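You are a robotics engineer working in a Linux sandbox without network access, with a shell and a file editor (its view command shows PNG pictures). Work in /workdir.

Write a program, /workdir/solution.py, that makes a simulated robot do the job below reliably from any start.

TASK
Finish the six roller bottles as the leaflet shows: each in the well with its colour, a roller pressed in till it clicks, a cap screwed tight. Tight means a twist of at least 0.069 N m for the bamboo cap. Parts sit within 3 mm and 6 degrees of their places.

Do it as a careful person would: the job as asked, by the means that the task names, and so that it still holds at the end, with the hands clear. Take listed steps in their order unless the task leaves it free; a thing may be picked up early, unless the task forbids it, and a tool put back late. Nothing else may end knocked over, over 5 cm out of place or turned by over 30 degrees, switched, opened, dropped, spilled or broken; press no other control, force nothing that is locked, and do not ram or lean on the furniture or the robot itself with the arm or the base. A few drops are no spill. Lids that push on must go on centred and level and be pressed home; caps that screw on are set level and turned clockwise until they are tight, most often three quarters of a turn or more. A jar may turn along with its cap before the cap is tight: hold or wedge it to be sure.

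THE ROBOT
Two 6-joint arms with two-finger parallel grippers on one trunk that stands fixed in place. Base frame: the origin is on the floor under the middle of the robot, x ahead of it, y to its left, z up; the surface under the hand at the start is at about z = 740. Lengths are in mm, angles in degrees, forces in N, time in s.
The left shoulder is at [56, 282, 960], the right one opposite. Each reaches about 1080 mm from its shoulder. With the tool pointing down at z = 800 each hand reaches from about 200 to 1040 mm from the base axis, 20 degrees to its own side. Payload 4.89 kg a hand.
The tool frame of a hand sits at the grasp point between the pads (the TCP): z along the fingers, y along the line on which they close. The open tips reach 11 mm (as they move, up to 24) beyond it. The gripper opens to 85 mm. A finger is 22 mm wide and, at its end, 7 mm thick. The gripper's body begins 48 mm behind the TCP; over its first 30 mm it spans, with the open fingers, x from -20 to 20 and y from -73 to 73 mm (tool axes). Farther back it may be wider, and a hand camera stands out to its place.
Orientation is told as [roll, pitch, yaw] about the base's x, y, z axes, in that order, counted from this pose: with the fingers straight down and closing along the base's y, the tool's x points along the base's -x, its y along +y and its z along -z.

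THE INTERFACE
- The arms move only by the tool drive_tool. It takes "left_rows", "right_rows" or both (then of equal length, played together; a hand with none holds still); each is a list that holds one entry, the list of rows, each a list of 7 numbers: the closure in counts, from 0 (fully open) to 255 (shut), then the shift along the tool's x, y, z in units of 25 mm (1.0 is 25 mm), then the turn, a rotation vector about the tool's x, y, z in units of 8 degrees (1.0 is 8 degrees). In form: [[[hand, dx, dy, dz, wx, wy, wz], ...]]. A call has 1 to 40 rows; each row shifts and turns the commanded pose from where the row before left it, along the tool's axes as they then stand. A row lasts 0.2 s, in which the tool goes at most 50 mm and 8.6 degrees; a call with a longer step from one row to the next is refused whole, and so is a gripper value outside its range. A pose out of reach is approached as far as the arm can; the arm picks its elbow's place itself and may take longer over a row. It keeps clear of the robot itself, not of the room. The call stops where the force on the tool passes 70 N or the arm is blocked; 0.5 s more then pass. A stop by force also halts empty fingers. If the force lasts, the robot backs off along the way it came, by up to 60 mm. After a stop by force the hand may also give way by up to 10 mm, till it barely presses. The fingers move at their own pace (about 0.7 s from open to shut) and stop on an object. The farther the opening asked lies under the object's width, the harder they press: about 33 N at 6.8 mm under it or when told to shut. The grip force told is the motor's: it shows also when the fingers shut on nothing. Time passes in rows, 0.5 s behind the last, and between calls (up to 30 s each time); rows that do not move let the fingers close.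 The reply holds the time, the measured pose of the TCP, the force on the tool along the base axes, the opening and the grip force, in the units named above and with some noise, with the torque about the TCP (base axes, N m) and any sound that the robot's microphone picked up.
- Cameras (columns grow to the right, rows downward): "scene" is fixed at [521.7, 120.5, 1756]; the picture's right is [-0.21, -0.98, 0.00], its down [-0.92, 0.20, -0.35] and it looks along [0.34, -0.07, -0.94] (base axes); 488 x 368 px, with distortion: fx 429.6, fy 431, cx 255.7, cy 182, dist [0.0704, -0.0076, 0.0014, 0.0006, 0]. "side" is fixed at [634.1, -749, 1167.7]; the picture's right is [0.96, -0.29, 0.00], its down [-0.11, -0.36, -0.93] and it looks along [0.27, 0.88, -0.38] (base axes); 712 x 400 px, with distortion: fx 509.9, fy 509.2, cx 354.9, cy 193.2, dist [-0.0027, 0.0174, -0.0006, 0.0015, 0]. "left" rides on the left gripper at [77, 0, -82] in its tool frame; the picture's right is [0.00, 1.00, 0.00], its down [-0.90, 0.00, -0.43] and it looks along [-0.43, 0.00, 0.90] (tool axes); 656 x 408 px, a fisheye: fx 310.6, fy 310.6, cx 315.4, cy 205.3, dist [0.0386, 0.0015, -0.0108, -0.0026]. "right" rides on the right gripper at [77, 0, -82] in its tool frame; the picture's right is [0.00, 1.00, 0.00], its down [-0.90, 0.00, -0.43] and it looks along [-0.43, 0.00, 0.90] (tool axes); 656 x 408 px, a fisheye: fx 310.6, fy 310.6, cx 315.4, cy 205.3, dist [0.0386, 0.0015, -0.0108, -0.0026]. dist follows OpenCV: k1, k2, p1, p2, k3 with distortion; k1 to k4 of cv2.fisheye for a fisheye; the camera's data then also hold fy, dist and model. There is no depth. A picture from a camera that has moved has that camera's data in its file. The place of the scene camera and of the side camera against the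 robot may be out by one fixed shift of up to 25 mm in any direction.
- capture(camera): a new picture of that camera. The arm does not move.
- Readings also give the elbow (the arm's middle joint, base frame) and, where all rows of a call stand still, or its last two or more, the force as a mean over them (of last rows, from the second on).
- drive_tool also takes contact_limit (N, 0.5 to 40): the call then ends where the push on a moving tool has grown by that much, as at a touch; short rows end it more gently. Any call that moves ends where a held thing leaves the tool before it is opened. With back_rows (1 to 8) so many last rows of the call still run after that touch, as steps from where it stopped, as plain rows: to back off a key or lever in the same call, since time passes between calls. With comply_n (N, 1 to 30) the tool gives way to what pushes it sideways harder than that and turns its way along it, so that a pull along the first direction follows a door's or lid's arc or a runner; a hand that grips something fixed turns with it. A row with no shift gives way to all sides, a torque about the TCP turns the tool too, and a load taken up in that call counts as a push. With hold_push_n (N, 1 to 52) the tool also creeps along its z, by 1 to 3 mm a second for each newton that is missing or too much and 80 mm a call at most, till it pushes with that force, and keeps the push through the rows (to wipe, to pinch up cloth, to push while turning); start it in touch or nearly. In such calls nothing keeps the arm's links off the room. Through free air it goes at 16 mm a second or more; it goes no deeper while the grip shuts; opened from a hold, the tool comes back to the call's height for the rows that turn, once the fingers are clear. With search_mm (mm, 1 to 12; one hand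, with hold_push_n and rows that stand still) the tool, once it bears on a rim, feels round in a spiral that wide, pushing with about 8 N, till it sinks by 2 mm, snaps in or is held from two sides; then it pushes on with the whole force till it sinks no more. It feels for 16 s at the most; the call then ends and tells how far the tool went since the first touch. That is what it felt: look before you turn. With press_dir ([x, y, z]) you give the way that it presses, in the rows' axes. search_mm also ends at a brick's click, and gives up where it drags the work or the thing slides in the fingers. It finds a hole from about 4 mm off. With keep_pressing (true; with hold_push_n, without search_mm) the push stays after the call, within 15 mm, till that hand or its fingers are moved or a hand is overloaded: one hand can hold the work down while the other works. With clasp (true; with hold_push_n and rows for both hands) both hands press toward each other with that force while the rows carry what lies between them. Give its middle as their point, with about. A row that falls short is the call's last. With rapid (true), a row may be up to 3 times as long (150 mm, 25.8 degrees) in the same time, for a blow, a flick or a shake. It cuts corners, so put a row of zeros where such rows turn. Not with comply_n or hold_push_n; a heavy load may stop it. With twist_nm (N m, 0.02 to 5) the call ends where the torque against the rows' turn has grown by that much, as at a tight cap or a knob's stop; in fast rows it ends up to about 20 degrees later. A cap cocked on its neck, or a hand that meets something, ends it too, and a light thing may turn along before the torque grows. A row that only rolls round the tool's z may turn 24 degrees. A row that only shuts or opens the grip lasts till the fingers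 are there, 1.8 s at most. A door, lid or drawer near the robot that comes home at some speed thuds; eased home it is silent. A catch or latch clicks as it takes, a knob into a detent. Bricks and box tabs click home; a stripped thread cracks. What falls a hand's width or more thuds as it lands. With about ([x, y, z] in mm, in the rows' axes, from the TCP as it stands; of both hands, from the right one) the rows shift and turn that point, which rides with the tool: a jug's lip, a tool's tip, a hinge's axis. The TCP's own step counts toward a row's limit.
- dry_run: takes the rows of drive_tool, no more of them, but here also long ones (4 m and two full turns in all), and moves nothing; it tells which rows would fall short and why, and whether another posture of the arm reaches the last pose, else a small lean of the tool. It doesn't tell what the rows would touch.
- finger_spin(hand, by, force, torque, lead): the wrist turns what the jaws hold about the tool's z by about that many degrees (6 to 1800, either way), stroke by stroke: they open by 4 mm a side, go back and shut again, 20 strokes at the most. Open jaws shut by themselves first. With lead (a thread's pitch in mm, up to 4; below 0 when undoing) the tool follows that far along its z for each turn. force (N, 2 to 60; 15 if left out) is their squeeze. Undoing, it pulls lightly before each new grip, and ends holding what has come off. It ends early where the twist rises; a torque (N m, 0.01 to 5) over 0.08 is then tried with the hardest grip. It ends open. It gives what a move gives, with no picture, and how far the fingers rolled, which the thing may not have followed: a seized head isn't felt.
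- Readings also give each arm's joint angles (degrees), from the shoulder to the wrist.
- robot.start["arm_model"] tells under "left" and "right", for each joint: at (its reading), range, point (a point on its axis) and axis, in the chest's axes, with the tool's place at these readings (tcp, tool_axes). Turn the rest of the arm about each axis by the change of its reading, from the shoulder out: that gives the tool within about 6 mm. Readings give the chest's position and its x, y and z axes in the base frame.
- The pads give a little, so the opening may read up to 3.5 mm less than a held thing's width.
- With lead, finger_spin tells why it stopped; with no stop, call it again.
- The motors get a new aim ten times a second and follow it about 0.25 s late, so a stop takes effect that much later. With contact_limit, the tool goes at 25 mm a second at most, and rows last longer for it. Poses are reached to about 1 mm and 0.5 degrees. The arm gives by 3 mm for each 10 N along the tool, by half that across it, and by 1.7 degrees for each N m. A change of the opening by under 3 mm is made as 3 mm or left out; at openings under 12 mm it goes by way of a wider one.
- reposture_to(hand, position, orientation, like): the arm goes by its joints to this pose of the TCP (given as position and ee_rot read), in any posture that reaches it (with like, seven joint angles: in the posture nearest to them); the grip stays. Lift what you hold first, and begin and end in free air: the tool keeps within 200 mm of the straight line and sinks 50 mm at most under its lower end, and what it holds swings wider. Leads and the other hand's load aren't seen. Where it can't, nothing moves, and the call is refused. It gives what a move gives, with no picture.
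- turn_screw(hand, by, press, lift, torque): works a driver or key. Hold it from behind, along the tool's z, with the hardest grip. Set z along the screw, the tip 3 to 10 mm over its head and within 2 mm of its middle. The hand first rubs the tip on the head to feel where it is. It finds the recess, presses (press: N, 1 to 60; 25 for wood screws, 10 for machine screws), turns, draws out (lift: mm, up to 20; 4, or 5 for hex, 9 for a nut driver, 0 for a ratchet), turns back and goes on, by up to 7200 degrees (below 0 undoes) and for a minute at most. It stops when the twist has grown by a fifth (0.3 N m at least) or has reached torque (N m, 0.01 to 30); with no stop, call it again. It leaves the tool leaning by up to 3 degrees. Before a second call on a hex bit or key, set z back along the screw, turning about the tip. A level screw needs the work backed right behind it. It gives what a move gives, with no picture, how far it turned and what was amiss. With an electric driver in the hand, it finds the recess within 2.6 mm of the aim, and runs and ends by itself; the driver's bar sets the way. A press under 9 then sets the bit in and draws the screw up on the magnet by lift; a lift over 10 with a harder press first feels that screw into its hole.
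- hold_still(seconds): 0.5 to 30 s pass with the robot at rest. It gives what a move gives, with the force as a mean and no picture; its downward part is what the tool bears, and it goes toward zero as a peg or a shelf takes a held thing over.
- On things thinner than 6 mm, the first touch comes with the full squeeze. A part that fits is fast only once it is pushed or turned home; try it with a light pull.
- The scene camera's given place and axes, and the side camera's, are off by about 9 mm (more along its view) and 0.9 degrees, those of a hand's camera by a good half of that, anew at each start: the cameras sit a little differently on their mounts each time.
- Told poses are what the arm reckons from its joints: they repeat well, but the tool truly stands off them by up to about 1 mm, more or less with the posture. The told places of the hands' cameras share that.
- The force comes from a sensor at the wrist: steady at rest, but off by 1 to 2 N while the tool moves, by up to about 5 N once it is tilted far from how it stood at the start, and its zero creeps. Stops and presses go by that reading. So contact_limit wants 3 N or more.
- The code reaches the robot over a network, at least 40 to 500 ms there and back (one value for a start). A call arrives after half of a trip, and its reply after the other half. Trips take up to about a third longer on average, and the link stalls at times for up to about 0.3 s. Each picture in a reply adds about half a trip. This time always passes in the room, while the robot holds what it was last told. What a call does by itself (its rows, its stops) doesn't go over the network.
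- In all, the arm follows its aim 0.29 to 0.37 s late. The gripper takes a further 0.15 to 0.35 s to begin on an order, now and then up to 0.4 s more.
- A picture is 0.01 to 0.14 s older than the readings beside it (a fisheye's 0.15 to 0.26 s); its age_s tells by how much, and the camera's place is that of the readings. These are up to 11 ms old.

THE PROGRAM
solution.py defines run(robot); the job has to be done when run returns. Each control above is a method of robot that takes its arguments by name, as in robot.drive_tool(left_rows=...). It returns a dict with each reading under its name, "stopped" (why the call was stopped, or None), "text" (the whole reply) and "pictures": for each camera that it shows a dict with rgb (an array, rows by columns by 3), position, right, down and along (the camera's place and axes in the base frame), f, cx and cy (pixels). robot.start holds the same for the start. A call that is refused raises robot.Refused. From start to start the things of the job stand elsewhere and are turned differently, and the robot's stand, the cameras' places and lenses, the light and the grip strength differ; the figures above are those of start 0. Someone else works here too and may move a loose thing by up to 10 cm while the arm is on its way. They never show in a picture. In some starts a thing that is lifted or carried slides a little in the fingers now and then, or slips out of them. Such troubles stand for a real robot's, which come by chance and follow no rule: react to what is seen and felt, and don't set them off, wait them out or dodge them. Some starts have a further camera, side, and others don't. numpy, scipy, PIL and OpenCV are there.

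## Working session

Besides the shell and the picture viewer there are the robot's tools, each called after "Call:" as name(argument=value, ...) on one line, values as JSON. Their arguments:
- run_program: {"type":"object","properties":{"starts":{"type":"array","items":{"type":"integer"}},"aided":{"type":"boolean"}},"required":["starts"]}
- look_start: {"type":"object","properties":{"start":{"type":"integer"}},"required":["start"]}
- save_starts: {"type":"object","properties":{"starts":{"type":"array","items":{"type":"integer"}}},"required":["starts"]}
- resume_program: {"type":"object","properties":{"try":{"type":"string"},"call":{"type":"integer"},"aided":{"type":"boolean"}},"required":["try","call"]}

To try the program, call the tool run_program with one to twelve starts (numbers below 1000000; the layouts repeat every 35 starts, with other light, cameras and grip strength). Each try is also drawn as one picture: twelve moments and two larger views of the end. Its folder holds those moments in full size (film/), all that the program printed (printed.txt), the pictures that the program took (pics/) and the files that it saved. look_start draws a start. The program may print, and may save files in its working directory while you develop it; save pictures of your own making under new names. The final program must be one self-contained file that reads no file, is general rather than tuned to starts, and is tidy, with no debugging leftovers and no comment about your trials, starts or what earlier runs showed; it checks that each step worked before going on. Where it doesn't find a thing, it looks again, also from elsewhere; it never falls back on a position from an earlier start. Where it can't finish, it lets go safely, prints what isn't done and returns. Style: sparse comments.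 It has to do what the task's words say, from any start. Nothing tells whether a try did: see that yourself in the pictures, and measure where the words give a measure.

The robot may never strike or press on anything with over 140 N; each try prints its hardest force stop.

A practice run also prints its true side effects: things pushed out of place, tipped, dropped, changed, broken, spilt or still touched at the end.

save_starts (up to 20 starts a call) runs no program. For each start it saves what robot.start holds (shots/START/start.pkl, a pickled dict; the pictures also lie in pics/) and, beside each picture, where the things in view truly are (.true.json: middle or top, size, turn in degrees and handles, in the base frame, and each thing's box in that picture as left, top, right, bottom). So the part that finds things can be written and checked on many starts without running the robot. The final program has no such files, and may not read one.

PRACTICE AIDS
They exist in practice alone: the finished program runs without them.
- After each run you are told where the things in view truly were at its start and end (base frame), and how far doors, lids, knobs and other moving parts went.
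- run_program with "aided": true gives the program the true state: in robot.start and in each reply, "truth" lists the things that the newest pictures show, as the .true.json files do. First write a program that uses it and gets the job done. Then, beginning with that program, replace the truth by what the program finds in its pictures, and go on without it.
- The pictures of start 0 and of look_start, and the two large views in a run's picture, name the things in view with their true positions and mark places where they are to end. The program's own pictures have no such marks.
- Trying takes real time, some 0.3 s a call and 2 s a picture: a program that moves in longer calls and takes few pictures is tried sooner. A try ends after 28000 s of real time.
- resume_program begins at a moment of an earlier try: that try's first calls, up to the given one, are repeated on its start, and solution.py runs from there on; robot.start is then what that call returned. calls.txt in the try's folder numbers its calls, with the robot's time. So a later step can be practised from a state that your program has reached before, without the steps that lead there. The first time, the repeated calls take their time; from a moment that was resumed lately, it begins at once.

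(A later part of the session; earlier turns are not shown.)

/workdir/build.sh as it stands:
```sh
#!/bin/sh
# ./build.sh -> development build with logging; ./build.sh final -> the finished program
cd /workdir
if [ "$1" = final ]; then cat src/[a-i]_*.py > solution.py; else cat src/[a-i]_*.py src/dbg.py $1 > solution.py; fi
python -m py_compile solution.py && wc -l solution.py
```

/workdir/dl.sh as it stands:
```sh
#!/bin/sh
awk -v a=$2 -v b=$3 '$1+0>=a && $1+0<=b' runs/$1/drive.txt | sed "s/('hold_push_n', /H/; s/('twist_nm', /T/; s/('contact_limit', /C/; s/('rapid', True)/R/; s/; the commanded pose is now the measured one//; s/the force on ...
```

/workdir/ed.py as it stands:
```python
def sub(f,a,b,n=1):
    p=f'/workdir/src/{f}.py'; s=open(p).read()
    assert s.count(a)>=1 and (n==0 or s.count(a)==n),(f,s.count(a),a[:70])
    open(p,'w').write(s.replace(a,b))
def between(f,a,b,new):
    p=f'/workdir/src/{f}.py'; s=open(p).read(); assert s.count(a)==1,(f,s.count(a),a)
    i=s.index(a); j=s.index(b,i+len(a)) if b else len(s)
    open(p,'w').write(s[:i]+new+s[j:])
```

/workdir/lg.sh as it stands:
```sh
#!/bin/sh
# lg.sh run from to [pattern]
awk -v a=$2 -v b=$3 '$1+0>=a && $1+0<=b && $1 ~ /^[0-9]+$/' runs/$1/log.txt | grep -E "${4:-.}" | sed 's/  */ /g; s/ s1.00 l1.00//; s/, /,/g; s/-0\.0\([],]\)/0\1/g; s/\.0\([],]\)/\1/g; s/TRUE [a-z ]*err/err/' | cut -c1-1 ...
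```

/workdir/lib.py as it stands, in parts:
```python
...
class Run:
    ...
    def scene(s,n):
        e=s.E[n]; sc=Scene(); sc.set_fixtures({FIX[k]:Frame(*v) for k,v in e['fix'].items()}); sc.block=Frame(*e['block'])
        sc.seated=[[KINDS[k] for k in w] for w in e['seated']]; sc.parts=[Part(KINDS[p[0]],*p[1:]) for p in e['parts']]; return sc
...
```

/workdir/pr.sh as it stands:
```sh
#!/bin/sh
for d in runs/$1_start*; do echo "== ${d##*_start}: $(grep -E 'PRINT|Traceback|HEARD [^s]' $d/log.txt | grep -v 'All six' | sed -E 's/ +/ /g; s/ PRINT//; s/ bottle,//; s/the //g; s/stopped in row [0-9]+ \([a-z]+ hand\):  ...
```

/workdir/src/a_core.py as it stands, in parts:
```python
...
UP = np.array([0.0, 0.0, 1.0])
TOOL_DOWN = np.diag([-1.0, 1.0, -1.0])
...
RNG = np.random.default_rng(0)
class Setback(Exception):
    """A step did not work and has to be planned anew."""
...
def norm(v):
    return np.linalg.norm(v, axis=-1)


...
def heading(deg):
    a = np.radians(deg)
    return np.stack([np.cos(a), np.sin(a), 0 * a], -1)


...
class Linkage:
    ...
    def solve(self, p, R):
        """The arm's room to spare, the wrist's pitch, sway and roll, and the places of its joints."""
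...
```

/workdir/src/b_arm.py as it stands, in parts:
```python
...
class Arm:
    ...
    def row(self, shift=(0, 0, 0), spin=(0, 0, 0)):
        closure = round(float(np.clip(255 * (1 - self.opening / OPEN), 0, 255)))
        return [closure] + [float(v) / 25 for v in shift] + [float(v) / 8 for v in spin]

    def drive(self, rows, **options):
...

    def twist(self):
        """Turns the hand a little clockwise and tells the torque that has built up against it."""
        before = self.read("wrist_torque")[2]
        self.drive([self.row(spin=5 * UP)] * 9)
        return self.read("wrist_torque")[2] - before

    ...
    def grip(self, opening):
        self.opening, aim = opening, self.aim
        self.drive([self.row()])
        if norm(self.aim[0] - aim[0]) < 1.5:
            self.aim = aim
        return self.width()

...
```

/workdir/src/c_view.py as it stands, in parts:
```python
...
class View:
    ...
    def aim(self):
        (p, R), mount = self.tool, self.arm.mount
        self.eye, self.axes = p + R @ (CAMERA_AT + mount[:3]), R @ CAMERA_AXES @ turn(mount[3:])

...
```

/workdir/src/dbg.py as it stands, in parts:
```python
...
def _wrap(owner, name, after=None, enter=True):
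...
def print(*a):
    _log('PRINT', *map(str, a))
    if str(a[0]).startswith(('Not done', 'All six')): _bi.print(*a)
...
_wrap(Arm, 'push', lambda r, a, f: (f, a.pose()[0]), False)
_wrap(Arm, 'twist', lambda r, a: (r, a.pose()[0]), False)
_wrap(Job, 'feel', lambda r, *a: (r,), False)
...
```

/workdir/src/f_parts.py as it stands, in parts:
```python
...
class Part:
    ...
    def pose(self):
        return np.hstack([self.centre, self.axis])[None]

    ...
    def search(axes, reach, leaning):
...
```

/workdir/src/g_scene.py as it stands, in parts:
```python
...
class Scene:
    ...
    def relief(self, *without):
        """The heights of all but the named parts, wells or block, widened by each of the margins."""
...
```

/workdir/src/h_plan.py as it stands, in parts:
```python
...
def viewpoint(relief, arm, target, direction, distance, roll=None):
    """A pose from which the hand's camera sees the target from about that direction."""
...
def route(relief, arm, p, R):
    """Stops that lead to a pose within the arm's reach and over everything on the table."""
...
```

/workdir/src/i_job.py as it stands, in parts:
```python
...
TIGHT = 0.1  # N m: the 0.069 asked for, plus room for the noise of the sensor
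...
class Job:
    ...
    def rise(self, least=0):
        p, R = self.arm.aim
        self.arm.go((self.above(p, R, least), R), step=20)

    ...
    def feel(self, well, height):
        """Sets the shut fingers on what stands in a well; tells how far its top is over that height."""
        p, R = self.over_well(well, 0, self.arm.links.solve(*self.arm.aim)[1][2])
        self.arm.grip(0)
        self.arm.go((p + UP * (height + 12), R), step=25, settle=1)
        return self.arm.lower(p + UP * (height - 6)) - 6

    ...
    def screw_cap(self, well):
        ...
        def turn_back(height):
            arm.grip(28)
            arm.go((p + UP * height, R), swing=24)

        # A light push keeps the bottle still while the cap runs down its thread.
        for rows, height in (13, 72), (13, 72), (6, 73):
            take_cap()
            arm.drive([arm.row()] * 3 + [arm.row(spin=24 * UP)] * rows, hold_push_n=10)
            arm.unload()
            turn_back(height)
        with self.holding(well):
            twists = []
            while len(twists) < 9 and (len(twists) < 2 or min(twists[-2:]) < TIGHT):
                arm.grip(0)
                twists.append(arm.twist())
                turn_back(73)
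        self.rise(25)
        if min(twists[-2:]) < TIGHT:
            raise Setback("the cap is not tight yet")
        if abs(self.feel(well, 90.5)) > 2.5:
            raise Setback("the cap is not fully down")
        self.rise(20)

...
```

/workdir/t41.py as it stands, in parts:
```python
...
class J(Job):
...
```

```bash
cd /workdir; cat > t54.py <<'EOF'
import re,glob,sys
for d in sorted(glob.glob(f'runs/{sys.argv[1]}_start*')):
    out=[]
    for l in open(d+'/log.txt'):
        if re.search(r' screw_cap \d',l): out.append([])
        m=re.search(r'=twist (\S+)',l)
        if m: out[-1].append(str(round(100*float(m[1]))))
    print(d[14:],' | '.join(' '.join(o) for o in out if o))
EOF
python t54.py 020; ./dl.sh 020_start31 649 660; grep -E "inspect <cap \[10" -A3 runs/020_start51/log.txt | sed -E 's/ +/ /g' | cut -c1-140 | head
```

```text
18 13 12 | 22 19 | 27 24 | 14 11 | 17 19 | 27 26
19 26 23 | 15 15 | 20 22 | 14 10 | 13 15 | 21 20
20 
21 22 23 | 20 20 | 21 18 | 16 17 | 27 29 | 17 17
23 16 15 | 25 30 | 20 23 | 16 19 | 25 27 | 12 10
24 9 14 16 | 27 26 | 19 17 | 33 33 | 32 32 | 19 23
25 33 33 | 33 38 | 26 27 | 25 25 | 18 16 | 21 23
28 11 4 8 5 7 13 12 | 28 27 | 23 21 | 13 16 | 24 24 | 25 23
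30 32 34 | 20 21 | 25 25 | 24 25 | 10 12
31 16 15 | 21 23 | 26 26 | 10 10 9 8 9 10 9 7 11 | 24 23 | 20 20 | 13 15
32 
51 33 23 | 12 10 | 17 15
649 r n4 [R] [629.1,39.5,836.5] [0.1,-0.1,-172.0] [-0.2,0.1,0.3] [-0.01,-0.02,0.01] 28.4  
650 r n1 [] [629.1,39.8,836.7] [-0.1,-0.1,-172.1] [-0.4,1.6,0.7] [0.07,0.02,0.01] 20.4  
651 r n9 [] [629.1,40.5,836.5] [0.2,0.2,143.3] [-0.1,0.1,0.8] [0.02,0.0,0.09] 20.4  
652 r n1 [] [629.1,40.5,836.5] [0.2,0.2,143.3] [-0.1,-0.1,0.6] [0.01,0.0,-0.01] 28.4  
653 r n4 [R] [629.6,39.5,836.5] [0.0,-0.1,-171.6] [-0.2,-0.2,0.8] [0.01,-0.01,0.0] 28.4  
654 r n1 [] [629.5,39.9,836.5] [-0.2,-0.1,-171.6] [-0.8,2.1,0.7] [0.08,-0.03,0.0] 20.4  
655 r n9 [] [629.5,40.1,836.4] [-0.1,0.0,143.3] [0.1,-0.1,0.8] [0.03,0.0,0.09] 20.4  
656 r n1 [] [629.5,40.0,836.4] [-0.1,0.0,143.3] [0.0,-0.1,0.8] [0.02,0.01,-0.01] 28.4  
657 r n4 [R] [629.5,40.0,836.4] [-0.1,0.0,-171.9] [-0.3,0.1,1.1] [-0.02,-0.04,0.0] 28.4  
658 r n1 [] [629.5,40.2,836.6] [-0.1,0.0,-171.9] [-0.5,0.9,1.4] [-0.01,-0.02,0.0] 20.4  
659 r n9 [] [629.2,40.0,836.5] [-0.2,0.0,143.3] [0.6,0.8,1.0] [0.03,0.03,0.1] 20.4  
660 r n1 [] [629.2,39.9,836.5] [-0.2,0.0,143.4] [0.2,-0.5,0.9] [0.07,0.03,0.02] 28.4  
2273 inspect <cap [1018.8,-120.5,750.5] ax[-0.33, 0.94, -0.0] s0.30 l0.04>
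2281 =inspect <cap [1011.3,-182.9,750.5] ax[-0.95, 0.33, -0.0] s0.43 l0.05> v393 TRUE bamboo cap err[0.3,-1.9,0.5] tilt90
2281 pick <cap [1011.3,-182.9,750.5] ax[-0.95, 0.33, -0.0] s0.43 l0.05> G(m8.6 right [997.3,-178.1,766.2] R[0,-45,-19] o33 b6.5 d1)
2284 =lower [997.3,-178.1,766.2] -0.05
2286 INHAND [1.3,0.7,-0.8] tilt-0 down [0.7,-0.0,0.7]
```

```bash
cd /workdir; cat > e9.py <<'EOF'
from ed import *
sub('b_arm','''    def twist(self):
        """Turns the hand a little clockwise and tells''','''    def twist(self, degrees):
        """Turns the hand clockwise and tells''')
sub('b_arm',"self.row(spin=5 * UP)] * 9","self.row(spin=degrees / 9 * UP)] * 9")
between('i_job',"            twists = []\n","        if abs(self.feel(well, 90.5))","""            firm = 0
            for degrees in (45, 37, 52, 41, 56, 33, 48, 60, 45):
                arm.grip(0)
                firm += arm.twist(degrees) >= TIGHT
                turn_back(73)
                if firm == 2:
                    break
        self.rise(25)
        if firm < 2:
            raise Setback("the cap is not tight yet")
""")
sub('dbg',"_wrap(Arm, 'twist', lambda r, a: ","_wrap(Arm, 'twist', lambda r, a, d: ")
EOF
python e9.py; cat > t55.py <<'EOF'
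from t41 import *
r=Run('020_start25'); sc=r.scene(105); j=J(sc); rel=sc.relief(); bad=0
for arm in j.arms:
    arm.aim=(np.array([480.,450*arm.side,1050]),TOOL_DOWN)
    for i in range(150):
        spot=np.array([RNG.uniform(560,1040),arm.side*RNG.uniform(-60,480),750]); lean=heading(np.array(RNG.uniform(0,360)))*0.75
        for s in (lean,-0.9*lean):
            try: pose=viewpoint(rel,arm,spot,UP+s,175)
            except Setback: print('noview',arm.name,spot.round()); continue
            try: route(rel,arm,*pose); arm.aim=pose
            except Setback:
                bad+=1; print(arm.name,arm.aim[0].round(),arm.links.solve(*arm.aim)[1].round(),round(arm.links.solve(*arm.aim)[0]),'->',pose[0].round(),arm.links.solve(*pose)[1].round(),round(arm.links.solve(*pose)[0]))
print(bad)
EOF
python t55.py; ./dl.sh 020_start25 696 696
```

```text
0
696 r n13 [R] [731.6,82.6,790.3] [-19.9,53.4,89.5] [4.4,1.6,-1.1] [-0.21,0.38,-0.6] 84.8  
```

```bash
cd /workdir; ./build.sh
```

```text
1712 solution.py
```

Call:
run_program(starts=[86,55,67,37,43,44,26,29,33,34], aided=true)

```text
start 86: the program ran to its end; ended at 1819 s after 896 calls; force stops 0; side effects: none; picture: runs/024_start86/film.png
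truly, at the start (base frame, mm): bottle block middle [748.0, 131.0, 752.0], turned -14.0 degrees; purple roller bottle middle [748.0, 284.0, 780.0], turned -147.0 degrees; blue roller bottle middle [970.0, 313.0, 764.0], turned 40.0 degrees; green roller bottle middle [858.0, 260.0, 772.0], turned -52.0 degrees; yellow roller bottle middle [873.0, 505.0, 780.0], turned 172.0 degrees; orange roller bottle middle [821.0, 555.0, 750.0], turned 0.0 degrees; pink roller bottle middle [920.0, 484.0, 780.0], turned -115.0 degrees; steel roller middle [648.0, -85.0, 747.0], turned 40.0 degrees; bamboo cap middle [841.0, -384.0, 750.0], turned -83.0 degrees; steel roller middle [692.0, -212.0, 755.0], turned 45.0 degrees; bamboo cap middle [1018.0, -119.0, 750.0], turned -162.0 degrees; steel roller middle [697.0, -315.0, 747.0], turned 35.0 degrees; bamboo cap middle [820.0, -53.0, 758.0], turned 94.0 degrees; steel roller middle [750.0, -118.0, 755.0], turned -78.0 degrees; bamboo cap middle [932.0, 25.0, 750.0], turned 80.0 degrees; steel roller middle [936.0, -264.0, 755.0], turned 39.0 degrees
truly, at the end (base frame, mm): bottle block middle [750.0, 130.0, 752.0], turned -15.0 degrees; purple roller bottle middle [654.0, 162.0, 778.0], turned -179.0 degrees; blue roller bottle middle [694.0, 152.0, 778.0], turned 131.0 degrees; green roller bottle middle [732.0, 142.0, 778.0], turned -112.0 degrees; yellow roller bottle middle [770.0, 132.0, 778.0], turned 108.0 degrees; orange roller bottle middle [809.0, 121.0, 778.0], turned -49.0 degrees; pink roller bottle middle [848.0, 111.0, 778.0], turned 179.0 degrees; steel roller middle [770.0, 132.0, 814.0], turned 28.0 degrees; bamboo cap middle [770.0, 132.0, 815.0], turned 161.0 degrees; steel roller middle [654.0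, 162.0, 814.0], turned -6.0 degrees; bamboo cap middle [848.0, 111.0, 815.0], turned -21.0 degrees; steel roller middle [848.0, 111.0, 814.0], turned 0.0 degrees; bamboo cap middle [732.0, 142.0, 815.0], turned -56.0 degrees; steel roller middle [694.0, 152.0, 814.0], turned -108.0 degrees; bamboo cap middle [809.0, 121.0, 815.0], turned -112.0 degrees; steel roller middle [809.0, 121.0, 814.0], turned 20.0 degrees
All six bottles are finished.

start 55: the program ran to its end; ended at 1408 s after 754 calls; force stops 0; side effects: none; picture: runs/024_start55/film.png
truly, at the start (base frame, mm): bottle block middle [739.0, 104.0, 752.0], turned -160.0 degrees; purple roller bottle middle [799.0, 280.0, 780.0], turned 23.0 degrees; blue roller bottle middle [807.0, 504.0, 780.0], turned 11.0 degrees; green roller bottle middle [805.0, 366.0, 780.0], turned 114.0 degrees; yellow roller bottle middle [750.0, 281.0, 780.0], turned 119.0 degrees; orange roller bottle middle [881.0, 228.0, 750.0], turned 175.0 degrees; pink roller bottle middle [862.0, 481.0, 780.0], turned -44.0 degrees; steel roller middle [677.0, -127.0, 747.0], turned -165.0 degrees; bamboo cap middle [869.0, -109.0, 758.0], turned 166.0 degrees; steel roller middle [639.0, -71.0, 747.0], turned -52.0 degrees; bamboo cap middle [814.0, 4.0, 750.0], turned -86.0 degrees; steel roller middle [658.0, -197.0, 747.0], turned 165.0 degrees; bamboo cap middle [858.0, -203.0, 758.0], turned -142.0 degrees; steel roller middle [866.0, -24.0, 747.0], turned 178.0 degrees; bamboo cap middle [839.0, -280.0, 758.0], turned -3.0 degrees; steel roller middle [941.0, -270.0, 755.0], turned 174.0 degrees
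truly, at the end (base frame, mm): bottle block middle [737.0, 107.0, 752.0], turned -159.0 degrees; purple roller bottle middle [832.0, 137.0, 778.0], turned -125.0 degrees; blue roller bottle middle [795.0, 123.0, 778.0], turned 151.0 degrees; green roller bottle middle [758.0, 108.0, 778.0], turned 81.0 degrees; yellow roller bottle middle [720.0, 94.0, 778.0], turned -79.0 degrees; orange roller bottle middle [683.0, 79.0, 778.0], turned -151.0 degrees; pink roller bottle middle [646.0, 64.0, 778.0], turned 115.0 degrees; steel roller middle [795.0, 123.0, 814.0], turned 110.0 degrees; bamboo cap middle [683.0, 79.0, 815.0], turned 20.0 degrees; steel roller middle [758.0, 108.0, 814.0], turned 18.0 degrees; bamboo cap middle [795.0, 123.0, 815.0], turned -161.0 degrees; steel roller middle [832.0, 137.0, 814.0], turned -31.0 degrees; bamboo cap middle [720.0, 94.0, 815.0], turned 145.0 degrees; steel roller middle [646.0, 64.0, 814.0], turned -80.0 degrees; bamboo cap middle [758.0, 108.0, 815.0], turned 164.0 degrees; steel roller middle [683.0, 79.0, 814.0], turned -130.0 degrees
All six bottles are finished.

start 67: the program ran to its end; ended at 1613 s after 828 calls; force stops 0; side effects: none; picture: runs/024_start67/film.png
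truly, at the start (base frame, mm): bottle block middle [842.0, 33.0, 752.0], turned -55.0 degrees; purple roller bottle middle [894.0, 460.0, 750.0], turned 178.0 degrees; blue roller bottle middle [840.0, 371.0, 780.0], turned -82.0 degrees; green roller bottle middle [784.0, 189.0, 780.0], turned 1.0 degrees; yellow roller bottle middle [905.0, 187.0, 780.0], turned 22.0 degrees; orange roller bottle middle [948.0, 393.0, 780.0], turned 116.0 degrees; pink roller bottle middle [768.0, 413.0, 780.0], turned -24.0 degrees; steel roller middle [668.0, -254.0, 747.0], turned -53.0 degrees; bamboo cap middle [813.0, -389.0, 758.0], turned -145.0 degrees; steel roller middle [692.0, -326.0, 755.0], turned 56.0 degrees; bamboo cap middle [824.0, -99.0, 750.0], turned -79.0 degrees; steel roller middle [672.0, -178.0, 747.0], turned -6.0 degrees; bamboo cap middle [747.0, -185.0, 758.0], turned 157.0 degrees; steel roller middle [801.0, -303.0, 755.0], turned 103.0 degrees; bamboo cap middle [805.0, -238.0, 758.0], turned 129.0 degrees; steel roller middle [917.0, -403.0, 747.0], turned -67.0 degrees
truly, at the end (base frame, mm): bottle block middle [839.0, 31.0, 752.0], turned -56.0 degrees; purple roller bottle middle [790.0, 119.0, 778.0], turned 79.0 degrees; blue roller bottle middle [812.0, 85.0, 778.0], turned 144.0 degrees; green roller bottle middle [834.0, 51.0, 778.0], turned -60.0 degrees; yellow roller bottle middle [855.0, 18.0, 778.0], turned 69.0 degrees; orange roller bottle middle [878.0, -15.0, 778.0], turned 8.0 degrees; pink roller bottle middle [900.0, -48.0, 778.0], turned 25.0 degrees; steel roller middle [790.0, 119.0, 814.0], turned -79.0 degrees; bamboo cap middle [834.0, 51.0, 815.0], turned -124.0 degrees; steel roller middle [834.0, 51.0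, 814.0], turned -170.0 degrees; bamboo cap middle [855.0, 18.0, 815.0], turned 124.0 degrees; steel roller middle [812.0, 85.0, 814.0], turned -127.0 degrees; bamboo cap middle [790.0, 119.0, 815.0], turned 158.0 degrees; steel roller middle [855.0, 18.0, 814.0], turned -136.0 degrees; bamboo cap middle [812.0, 85.0, 815.0], turned -153.0 degrees; steel roller middle [900.0, -48.0, 814.0], turned -51.0 degrees
All six bottles are finished.

start 37: the program ran to its end; ended at 1468 s after 778 calls; force stops 0; side effects: none; picture: runs/024_start37/film.png
truly, at the start (base frame, mm): bottle block middle [813.0, 117.0, 752.0], turned -66.0 degrees; purple roller bottle middle [955.0, 336.0, 772.0], turned -79.0 degrees; blue roller bottle middle [756.0, 296.0, 780.0], turned 144.0 degrees; green roller bottle middle [891.0, 400.0, 780.0], turned -131.0 degrees; yellow roller bottle middle [862.0, 516.0, 780.0], turned 60.0 degrees; orange roller bottle middle [910.0, 472.0, 780.0], turned -117.0 degrees; pink roller bottle middle [843.0, 310.0, 780.0], turned 22.0 degrees; steel roller middle [743.0, -127.0, 755.0], turned 3.0 degrees; bamboo cap middle [799.0, -182.0, 758.0], turned -173.0 degrees; steel roller middle [715.0, -20.0, 747.0], turned -17.0 degrees; bamboo cap middle [831.0, -17.0, 750.0], turned -135.0 degrees; steel roller middle [652.0, -255.0, 747.0], turned -168.0 degrees; bamboo cap middle [934.0, -87.0, 758.0], turned -111.0 degrees; steel roller middle [916.0, -134.0, 755.0], turned 123.0 degrees; bamboo cap middle [987.0, -247.0, 750.0], turned -136.0 degrees; steel roller middle [850.0, -272.0, 755.0], turned 37.0 degrees
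truly, at the end (base frame, mm): bottle block middle [813.0, 116.0, 752.0], turned -66.0 degrees; purple roller bottle middle [780.0, 210.0, 778.0], turned -146.0 degrees; blue roller bottle middle [795.0, 174.0, 778.0], turned -4.0 degrees; green roller bottle middle [811.0, 137.0, 778.0], turned 126.0 degrees; yellow roller bottle middle [827.0, 101.0, 778.0], turned -57.0 degrees; orange roller bottle middle [843.0, 64.0, 778.0], turned 117.0 degrees; pink roller bottle middle [860.0, 27.0, 778.0], turned -79.0 degrees; steel roller middle [795.0, 174.0, 814.0], turned -137.0 degrees; bamboo cap middle [795.0, 174.0, 815.0], turned -134.0 degrees; steel roller middle [860.0, 27.0, 814.0], turned 144.0 degrees; bamboo cap middle [811.0, 137.0, 815.0], turned -26.0 degrees; steel roller middle [780.0, 210.0, 814.0], turned -32.0 degrees; bamboo cap middle [843.0, 64.0, 815.0], turned -126.0 degrees; steel roller middle [843.0, 64.0, 814.0], turned -112.0 degrees; bamboo cap middle [860.0, 27.0, 815.0], turned 4.0 degrees; steel roller middle [827.0, 101.0, 814.0], turned -174.0 degrees
All six bottles are finished.

start 43: the program ran to its end; ended at 1595 s after 821 calls; force stops 0; side effects: none; picture: runs/024_start43/film.png
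truly, at the start (base frame, mm): bottle block middle [872.0, 100.0, 752.0], turned -90.0 degrees; purple roller bottle middle [747.0, 537.0, 750.0], turned 1.0 degrees; blue roller bottle middle [886.0, 286.0, 780.0], turned -7.0 degrees; green roller bottle middle [809.0, 467.0, 780.0], turned -10.0 degrees; yellow roller bottle middle [870.0, 468.0, 780.0], turned -33.0 degrees; orange roller bottle middle [978.0, 440.0, 750.0], turned 93.0 degrees; pink roller bottle middle [799.0, 374.0, 780.0], turned -122.0 degrees; steel roller middle [621.0, -38.0, 747.0], turned 172.0 degrees; bamboo cap middle [784.0, -258.0, 758.0], turned 98.0 degrees; steel roller middle [706.0, -305.0, 747.0], turned 11.0 degrees; bamboo cap middle [808.0, -138.0, 758.0], turned 94.0 degrees; steel roller middle [673.0, -259.0, 747.0], turned -136.0 degrees; bamboo cap middle [853.0, -277.0, 758.0], turned 165.0 degrees; steel roller middle [976.0, -139.0, 747.0], turned -44.0 degrees; bamboo cap middle [819.0, -60.0, 758.0], turned 99.0 degrees; steel roller middle [964.0, -230.0, 747.0], turned -27.0 degrees
truly, at the end (base frame, mm): bottle block middle [869.0, 101.0, 752.0], turned -90.0 degrees; purple roller bottle middle [877.0, 200.0, 778.0], turned -176.0 degrees; blue roller bottle middle [877.0, 161.0, 778.0], turned -141.0 degrees; green roller bottle middle [877.0, 121.0, 778.0], turned -165.0 degrees; yellow roller bottle middle [877.0, 80.0, 778.0], turned 167.0 degrees; orange roller bottle middle [877.0, 41.0, 778.0], turned 127.0 degrees; pink roller bottle middle [877.0, 1.0, 778.0], turned 111.0 degrees; steel roller middle [877.0, 41.0, 814.0], turned 82.0 degrees; bamboo cap middle [877.0, 200.0, 815.0], turned -131.0 degrees; steel roller middle [877.0,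 161.0, 814.0], turned 175.0 degrees; bamboo cap middle [877.0, 161.0, 815.0], turned 176.0 degrees; steel roller middle [877.0, 200.0, 814.0], turned -56.0 degrees; bamboo cap middle [877.0, 80.0, 815.0], turned -165.0 degrees; steel roller middle [877.0, 80.0, 814.0], turned -8.0 degrees; bamboo cap middle [877.0, 121.0, 815.0], turned -127.0 degrees; steel roller middle [877.0, 121.0, 814.0], turned 67.0 degrees
All six bottles are finished.

start 44: the program ran to its end; ended at 1393 s after 768 calls; force stops 0; side effects: none; picture: runs/024_start44/film.png
truly, at the start (base frame, mm): bottle block middle [825.0, 45.0, 752.0], turned -7.0 degrees; purple roller bottle middle [880.0, 207.0, 772.0], turned 81.0 degrees; blue roller bottle middle [936.0, 372.0, 780.0], turned -143.0 degrees; green roller bottle middle [801.0, 393.0, 780.0], turned -163.0 degrees; yellow roller bottle middle [929.0, 284.0, 780.0], turned -107.0 degrees; orange roller bottle middle [877.0, 473.0, 772.0], turned -164.0 degrees; pink roller bottle middle [768.0, 436.0, 780.0], turned -11.0 degrees; steel roller middle [667.0, -229.0, 747.0], turned 108.0 degrees; bamboo cap middle [915.0, -250.0, 758.0], turned -121.0 degrees; steel roller middle [667.0, -204.0, 747.0], turned 52.0 degrees; bamboo cap middle [921.0, -162.0, 758.0], turned 96.0 degrees; steel roller middle [710.0, -296.0, 755.0], turned -52.0 degrees; bamboo cap middle [761.0, -301.0, 758.0], turned 25.0 degrees; steel roller middle [819.0, -205.0, 755.0], turned -4.0 degrees; bamboo cap middle [753.0, -222.0, 758.0], turned -10.0 degrees; steel roller middle [815.0, -94.0, 755.0], turned -121.0 degrees
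truly, at the end (base frame, mm): bottle block middle [824.0, 42.0, 752.0], turned -7.0 degrees; purple roller bottle middle [725.0, 62.0, 778.0], turned 98.0 degrees; blue roller bottle middle [765.0, 57.0, 778.0], turned 160.0 degrees; green roller bottle middle [805.0, 51.0, 778.0], turned 172.0 degrees; yellow roller bottle middle [844.0, 46.0, 778.0], turned -133.0 degrees; orange roller bottle middle [884.0, 41.0, 778.0], turned 151.0 degrees; pink roller bottle middle [924.0, 36.0, 778.0], turned -82.0 degrees; steel roller middle [725.0, 62.0, 814.0], turned 165.0 degrees; bamboo cap middle [844.0, 46.0, 815.0], turned -77.0 degrees; steel roller middle [765.0, 57.0, 814.0], turned 133.0 degrees; bamboo cap middle [884.0, 41.0, 815.0], turned 148.0 degrees; steel roller middle [805.0, 51.0, 814.0], turned -103.0 degrees; bamboo cap middle [765.0, 57.0, 815.0], turned -57.0 degrees; steel roller middle [884.0, 41.0, 814.0], turned -101.0 degrees; bamboo cap middle [725.0, 62.0, 815.0], turned -45.0 degrees; steel roller middle [844.0, 46.0, 814.0], turned 16.0 degrees
All six bottles are finished.

start 26: the program ran to its end; ended at 1629 s after 789 calls; force stops 0; side effects: none; picture: runs/024_start26/film.png
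truly, at the start (base frame, mm): bottle block middle [753.0, 47.0, 752.0], turned 179.0 degrees; purple roller bottle middle [782.0, 521.0, 772.0], turned -149.0 degrees; blue roller bottle middle [956.0, 290.0, 767.0], turned 101.0 degrees; green roller bottle middle [796.0, 335.0, 780.0], turned 69.0 degrees; yellow roller bottle middle [883.0, 341.0, 780.0], turned -74.0 degrees; orange roller bottle middle [772.0, 266.0, 780.0], turned 51.0 degrees; pink roller bottle middle [855.0, 286.0, 780.0], turned -124.0 degrees; steel roller middle [651.0, -292.0, 747.0], turned -95.0 degrees; bamboo cap middle [939.0, -142.0, 758.0], turned -90.0 degrees; steel roller middle [673.0, -196.0, 747.0], turned -176.0 degrees; bamboo cap middle [886.0, -130.0, 758.0], turned -130.0 degrees; steel roller middle [614.0, -62.0, 747.0], turned -80.0 degrees; bamboo cap middle [955.0, -179.0, 755.0], turned 22.0 degrees; steel roller middle [868.0, -266.0, 755.0], turned 13.0 degrees; bamboo cap middle [906.0, -280.0, 758.0], turned 151.0 degrees; steel roller middle [728.0, -305.0, 747.0], turned -54.0 degrees
truly, at the end (base frame, mm): bottle block middle [752.0, 47.0, 752.0], turned 179.0 degrees; purple roller bottle middle [851.0, 37.0, 778.0], turned 142.0 degrees; blue roller bottle middle [811.0, 38.0, 778.0], turned 100.0 degrees; green roller bottle middle [771.0, 39.0, 778.0], turned 32.0 degrees; yellow roller bottle middle [731.0, 40.0, 778.0], turned 8.0 degrees; orange roller bottle middle [691.0, 42.0, 778.0], turned 21.0 degrees; pink roller bottle middle [652.0, 43.0, 778.0], turned -131.0 degrees; steel roller middle [851.0, 37.0, 814.0], turned 42.0 degrees; bamboo cap middle [691.0, 42.0, 815.0], turned -163.0 degrees; steel roller middle [811.0, 38.0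, 814.0], turned 37.0 degrees; bamboo cap middle [811.0, 38.0, 815.0], turned 103.0 degrees; steel roller middle [731.0, 40.0, 814.0], turned -15.0 degrees; bamboo cap middle [652.0, 43.0, 815.0], turned -173.0 degrees; steel roller middle [771.0, 39.0, 814.0], turned -150.0 degrees; bamboo cap middle [731.0, 40.0, 815.0], turned -83.0 degrees; steel roller middle [691.0, 42.0, 814.0], turned -119.0 degrees
All six bottles are finished.

start 29: the program ran to its end; ended at 1553 s after 876 calls; force stops 0; side effects: none; picture: runs/024_start29/film.png
truly, at the start (base frame, mm): bottle block middle [799.0, 60.0, 752.0], turned -158.0 degrees; purple roller bottle middle [762.0, 469.0, 780.0], turned -5.0 degrees; blue roller bottle middle [784.0, 420.0, 780.0], turned -133.0 degrees; green roller bottle middle [887.0, 407.0, 780.0], turned 135.0 degrees; yellow roller bottle middle [934.0, 516.0, 750.0], turned -75.0 degrees; orange roller bottle middle [883.0, 246.0, 750.0], turned -164.0 degrees; pink roller bottle middle [799.0, 363.0, 780.0], turned 5.0 degrees; steel roller middle [718.0, -323.0, 747.0], turned 65.0 degrees; bamboo cap middle [846.0, -66.0, 758.0], turned -43.0 degrees; steel roller middle [663.0, -78.0, 747.0], turned -64.0 degrees; bamboo cap middle [825.0, -204.0, 758.0], turned -89.0 degrees; steel roller middle [619.0, -199.0, 747.0], turned -39.0 degrees; bamboo cap middle [1015.0, -252.0, 750.0], turned -3.0 degrees; steel roller middle [876.0, -282.0, 755.0], turned -162.0 degrees; bamboo cap middle [963.0, -67.0, 750.0], turned 56.0 degrees; steel roller middle [870.0, -199.0, 755.0], turned 72.0 degrees
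truly, at the end (base frame, mm): bottle block middle [797.0, 62.0, 752.0], turned -158.0 degrees; purple roller bottle middle [892.0, 94.0, 778.0], turned -149.0 degrees; blue roller bottle middle [855.0, 79.0, 778.0], turned -5.0 degrees; green roller bottle middle [818.0, 64.0, 778.0], turned -53.0 degrees; yellow roller bottle middle [781.0, 49.0, 778.0], turned -146.0 degrees; orange roller bottle middle [744.0, 33.0, 778.0], turned -78.0 degrees; pink roller bottle middle [707.0, 17.0, 778.0], turned 139.0 degrees; steel roller middle [744.0, 33.0, 814.0], turned 146.0 degrees; bamboo cap middle [855.0, 79.0, 815.0], turned 141.0 degrees; steel roller middle [781.0, 49.0, 814.0], turned 57.0 degrees; bamboo cap middle [892.0, 94.0, 815.0], turned 138.0 degrees; steel roller middle [818.0, 64.0, 814.0], turned 87.0 degrees; bamboo cap middle [707.0, 17.0, 815.0], turned 109.0 degrees; steel roller middle [855.0, 79.0, 814.0], turned 119.0 degrees; bamboo cap middle [781.0, 49.0, 815.0], turned 152.0 degrees; steel roller middle [892.0, 94.0, 814.0], turned 129.0 degrees
All six bottles are finished.

start 33: the program ran to its end; ended at 1630 s after 804 calls; force stops 0; side effects: none; picture: runs/024_start33/film.png
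truly, at the start (base frame, mm): bottle block middle [734.0, 54.0, 752.0], turned 140.0 degrees; purple roller bottle middle [891.0, 300.0, 780.0], turned -160.0 degrees; blue roller bottle middle [954.0, 333.0, 772.0], turned 137.0 degrees; green roller bottle middle [768.0, 254.0, 780.0], turned 144.0 degrees; yellow roller bottle middle [819.0, 155.0, 750.0], turned -176.0 degrees; orange roller bottle middle [853.0, 388.0, 780.0], turned -175.0 degrees; pink roller bottle middle [890.0, 350.0, 780.0], turned 25.0 degrees; steel roller middle [616.0, -164.0, 747.0], turned -106.0 degrees; bamboo cap middle [890.0, -379.0, 758.0], turned -119.0 degrees; steel roller middle [678.0, -342.0, 747.0], turned 1.0 degrees; bamboo cap middle [930.0, -162.0, 758.0], turned -133.0 degrees; steel roller middle [706.0, -165.0, 755.0], turned -9.0 degrees; bamboo cap middle [808.0, -332.0, 758.0], turned -143.0 degrees; steel roller middle [859.0, -168.0, 755.0], turned -177.0 degrees; bamboo cap middle [773.0, -464.0, 750.0], turned -98.0 degrees; steel roller middle [873.0, -426.0, 747.0], turned 107.0 degrees
truly, at the end (base frame, mm): bottle block middle [734.0, 56.0, 752.0], turned 140.0 degrees; purple roller bottle middle [807.0, -14.0, 778.0], turned 178.0 degrees; blue roller bottle middle [776.0, 12.0, 778.0], turned 88.0 degrees; green roller bottle middle [745.0, 38.0, 778.0], turned 52.0 degrees; yellow roller bottle middle [714.0, 63.0, 778.0], turned 152.0 degrees; orange roller bottle middle [684.0, 89.0, 778.0], turned 108.0 degrees; pink roller bottle middle [653.0, 115.0, 778.0], turned -71.0 degrees; steel roller middle [745.0, 38.0, 814.0], turned -25.0 degrees; bamboo cap middle [714.0, 63.0, 815.0], turned 101.0 degrees; steel roller middle [807.0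, -14.0, 814.0], turned -76.0 degrees; bamboo cap middle [684.0, 89.0, 815.0], turned 105.0 degrees; steel roller middle [776.0, 12.0, 814.0], turned 171.0 degrees; bamboo cap middle [776.0, 12.0, 815.0], turned 71.0 degrees; steel roller middle [714.0, 63.0, 814.0], turned 76.0 degrees; bamboo cap middle [807.0, -14.0, 815.0], turned -146.0 degrees; steel roller middle [653.0, 115.0, 814.0], turned 154.0 degrees
All six bottles are finished.

start 34: the program ran to its end; ended at 1582 s after 836 calls; force stops 0; side effects: none; picture: runs/024_start34/film.png
truly, at the start (base frame, mm): bottle block middle [768.0, 114.0, 752.0], turned 116.0 degrees; purple roller bottle middle [900.0, 326.0, 780.0], turned 171.0 degrees; blue roller bottle middle [917.0, 288.0, 780.0], turned 175.0 degrees; green roller bottle middle [873.0, 562.0, 750.0], turned -3.0 degrees; yellow roller bottle middle [902.0, 376.0, 780.0], turned 39.0 degrees; orange roller bottle middle [976.0, 431.0, 750.0], turned -91.0 degrees; pink roller bottle middle [793.0, 514.0, 780.0], turned 125.0 degrees; steel roller middle [653.0, -91.0, 747.0], turned 161.0 degrees; bamboo cap middle [763.0, -54.0, 758.0], turned -111.0 degrees; steel roller middle [674.0, -67.0, 747.0], turned 23.0 degrees; bamboo cap middle [918.0, -279.0, 758.0], turned 176.0 degrees; steel roller middle [668.0, -292.0, 747.0], turned -63.0 degrees; bamboo cap middle [955.0, -215.0, 750.0], turned 180.0 degrees; steel roller middle [894.0, -188.0, 755.0], turned -159.0 degrees; bamboo cap middle [750.0, -260.0, 758.0], turned 93.0 degrees; steel roller middle [862.0, -79.0, 755.0], turned 174.0 degrees
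truly, at the end (base frame, mm): bottle block middle [768.0, 113.0, 752.0], turned 116.0 degrees; purple roller bottle middle [806.0, 20.0, 778.0], turned 97.0 degrees; blue roller bottle middle [788.0, 57.0, 778.0], turned 83.0 degrees; green roller bottle middle [770.0, 93.0, 778.0], turned -162.0 degrees; yellow roller bottle middle [753.0, 128.0, 778.0], turned -64.0 degrees; orange roller bottle middle [735.0, 164.0, 778.0], turned 173.0 degrees; pink roller bottle middle [717.0, 200.0, 778.0], turned 15.0 degrees; steel roller middle [770.0, 93.0, 814.0], turned 79.0 degrees; bamboo cap middle [788.0, 57.0, 815.0], turned 19.0 degrees; steel roller middle [806.0, 20.0, 814.0], turned -75.0 degrees; bamboo cap middle [735.0, 164.0, 815.0], turned 144.0 degrees; steel roller middle [788.0, 57.0, 814.0], turned 173.0 degrees; bamboo cap middle [717.0, 200.0, 815.0], turned 125.0 degrees; steel roller middle [735.0, 164.0, 814.0], turned 125.0 degrees; bamboo cap middle [806.0, 20.0, 815.0], turned -109.0 degrees; steel roller middle [753.0, 128.0, 814.0], turned 129.0 degrees
All six bottles are finished.
```

```bash
cd /workdir; rm -rf src_v2; cp -r src src_v2; ./pr.sh 024 16; python t54.py 024; grep -h "real " runs/024_start*/log.txt | tr '\n' ';'; echo; for d in runs/024_start*; do echo -n "$(grep -c 'HEARD.*snap' $d/log.txt)/$(grep -c '=push 8' $d/log.txt) "; done; echo; grep -A3 "pick <cap \[10" runs/024_start86/log.txt | sed -E 's/ +/ /g' | cut -c1-150; python - <<'EOF'
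import re,glob,numpy as np
for d in sorted(glob.glob('/workdir/runs/024_start*')):
    F=[]
    for l in open(d+'/drive.txt'):
        a=re.findall(r'\[(-?[\d.]+,-?[\d.]+,-?[\d.]+)\]',l)
        if 'hold_push' not in l: F.append((round(float(np.linalg.norm(eval(a[2])))),int(l.split()[0])))
    print(d[-7:],sorted(F)[-3:],end='; ')
EOF
```

```text
== 26:  217 blue roller: roller is not in fingers;
== 29:  306 yellow roller: roller is not in fingers; 351 orange roller: roller is not in fingers;
== 33:  710 pink cap: cap is not in fingers;
== 34:  325 yellow roller: roller is not in fingers;
== 37: 
== 43: 
== 44: 
== 55: 
== 67: 
== 86:  188 orange seating: orange bottle is not in fingers; 444 pink roller: roller is not in fingers; 802 pink cap: cap is not in fingers;
26 24 20 | 14 11 | 13 7 28 | 15 19 | 11 15 | 20 29
29 24 4 21 | 27 10 | 21 33 | 11 14 | 7 21 12 | 15 22
33 24 26 | 20 33 | 29 12 | 28 10 | 27 20 | 27 24
34 28 17 | 24 26 | 27 10 | 14 18 | 27 19 | 18 23
37 26 14 | 35 20 | 16 22 | 21 16 | 17 26 | 37 18
43 12 19 | 28 18 | 27 14 | 19 13 | 18 24 | 14 24
44 34 16 | 13 21 | 29 25 | 29 31 | 20 16 | 35 17
55 19 15 | 31 14 | 20 17 | 15 23 | 20 30 | 15 20
67 13 22 | 23 25 | 22 32 | 10 16 20 | 30 14 | 16 26
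86 20 11 | 20 30 | 21 12 | 28 28 | 26 29 | 24 32
 789 real 1922 cpu 80 rss 394; 876 real 1830 cpu 86 rss 407; 804 real 1893 cpu 81 rss 399; 836 real 1915 cpu 100 rss 402; 778 real 1753 cpu 79 rss 393; 821 real 1859 cpu 80 rss 398; 768 real 1672 cpu 82 rss 397; 754 real 1704 cpu 78 rss 387; 828 real 1862 cpu 79 rss 390; 896 real 2096 cpu 94 rss 400;
6/1 6/1 6/0 6/2 6/1 6/0 6/0 6/0 6/2 6/5 
 798 pick <cap [1018.4,-119.1,750.5] ax[-0.31, 0.95, -0.0] s0.40 l0.10> G(m1.7 right [1014.4,-133.2,774.5] R[-17,-21,99] o40 b0.9 d0)
 801 =lower [1014.4,-133.2,773.4] 0.24
 802 !! pick the cap is not in the fingers
 802 PRINT pink bottle, cap: the cap is not in the fingers
--
 818 pick <cap [1021.3,-111.1,750.5] ax[-0.31, 0.95, 0.0] s0.39 l0.05> G(m1.5 right [1021.7,-137.4,772.5] R[22,0,-72] o31 b0.9 d0)
 821 =lower [1021.7,-137.4,771.4] -1.11
 823 INHAND [1.0,-0.6,0.3] tilt-0 down [-0.0,-0.4,0.9]
 823 =pick <cap [24.6,-0.0,21.3] ax[1.0, 0.0, 0.01] s1.00 l1.00> 20.10
start26 [(10, 254), (10, 341), (10, 379)]; start29 [(11, 296), (11, 340), (12, 243)]; start33 [(10, 245), (10, 299), (11, 363)]; start34 [(9, 359), (9, 396), (11, 448)]; start37 [(9, 317), (10, 278), (11, 241)]; start43 [(10, 266), (10, 304), (11, 240)]; start44 [(10, 246), (11, 219), (11, 373)]; start55 [(10, 301), (10, 326), (11, 247)]; start67 [(9, 335), (9, 425), (10, 231)]; start86 [(11, 289), (11, 328), (13, 802)]; 
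```

View /workdir/runs/024_start86/film.png

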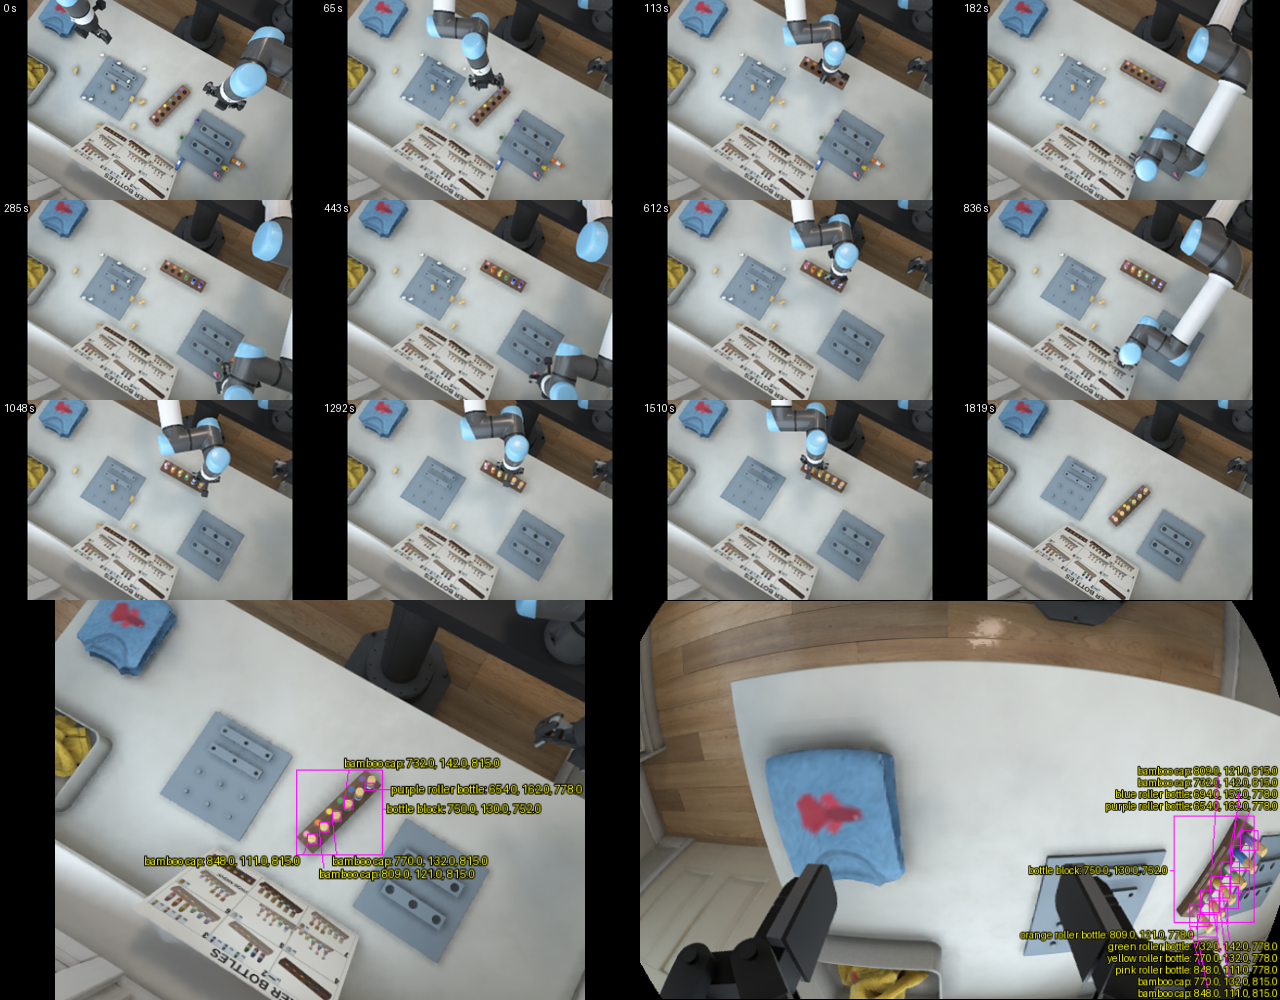

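```bash
cd /workdir; for a in "26 217" "29 306" "29 351" "33 710" "34 325" "86 188" "86 444"; do set -- $a; echo "-- $a"; ./lg.sh 024_start$1 $(($2-12)) $2 ' pick <|STOP|SLIP|!!' | tail -3 | cut -c1-130; done; echo; grep -B1 -A1 "=push 8" runs/024_start34/log.txt | sed -E 's/ +/ /g' | cut -c1-70 | grep -v '^--' | tr '\n' ';'
```

```text
-- 26 217
 213 pick <roller [672.8,-197.4,747] ax[-0.12,0.99,-0.07] s0.40 l0.14> G(m6.0 right [666,-197.9,765.6] R[0,0,4] o35 b4.1 d0)
 217 !! pick the roller is not in the fingers
-- 29 306
 302 pick <roller [662.9,-77.8,747] ax[0.88,0.47,-0.07] s0.27 l0.04> G(m7.4 right [674.8,-71.3,766.3] R[0,46,28] o26 b3.8 d1)
 306 !! pick the roller is not in the fingers
-- 29 351
 346 pick <roller [717.9,-322.4,747] ax[-0.99,0.15,-0.07] s0.24 l0.03> G(m8.0 right [703.9,-320.3,765.7] R[0,-49,-9] o27 b3.8 d1)
 351 STOP stopped in row 4 (right hand): the held thing left the tool; the commanded pose is now the measured one
 351 !! pick the roller is not in the fingers
-- 33 710
 706 pick <cap [962.6,-290.5,755] ax[0,0,-1] s0.39 l0.16> G(m7.3 right [957.1,-290.5,767] R[0,-40,0] o33 b11.0 d0)
 710 !! pick the cap is not in the fingers
-- 34 325
 321 pick <roller [692.1,-126.1,747] ax[0.04,-1,-0.07] s0.17 l0.00> G(m1.2 right [694.6,-126,775.7] R[0,31,3] o35 b-1.7 d0)
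 325 !! pick the roller is not in the fingers
-- 86 188
 183 pick <orange bottle [570.5,339.6,750] ax[0.99,0.13,0] s0.32 l0.08> G(m8.3 left [593.7,342.7,766.3] R[0,45,8] o32 b6.1 d1)
 188 STOP stopped in row 4 (left hand): the held thing left the tool; the commanded pose is now the measured one
 188 !! pick the orange bottle is not in the fingers
-- 86 444
 440 pick <roller [984.1,235.6,756.8] ax[-0.01,-1,-0.07] s0.17 l0.02> G(m5.9 left [974.3,235.8,775.8] R[0,-9,-1] o35 b4.0 d0)
 444 !! pick the roller is not in the fingers

 438 STOP stopped in row 8 (right hand): it sank and bears again, or i; 439 =push 8 [532.8,182.1,827.6]; 446 =lower [554.1,180.0,843.2] 5.76; 723 SLIP [-2.4,0.1,-1.5] tilt1 down [0.7,0.0,0.7]; 724 =push 8 [538.2,144.1,831.8]; 728 =track_block v129 F(562.4,78.3,89.5) err[0.4,-0.7];
```

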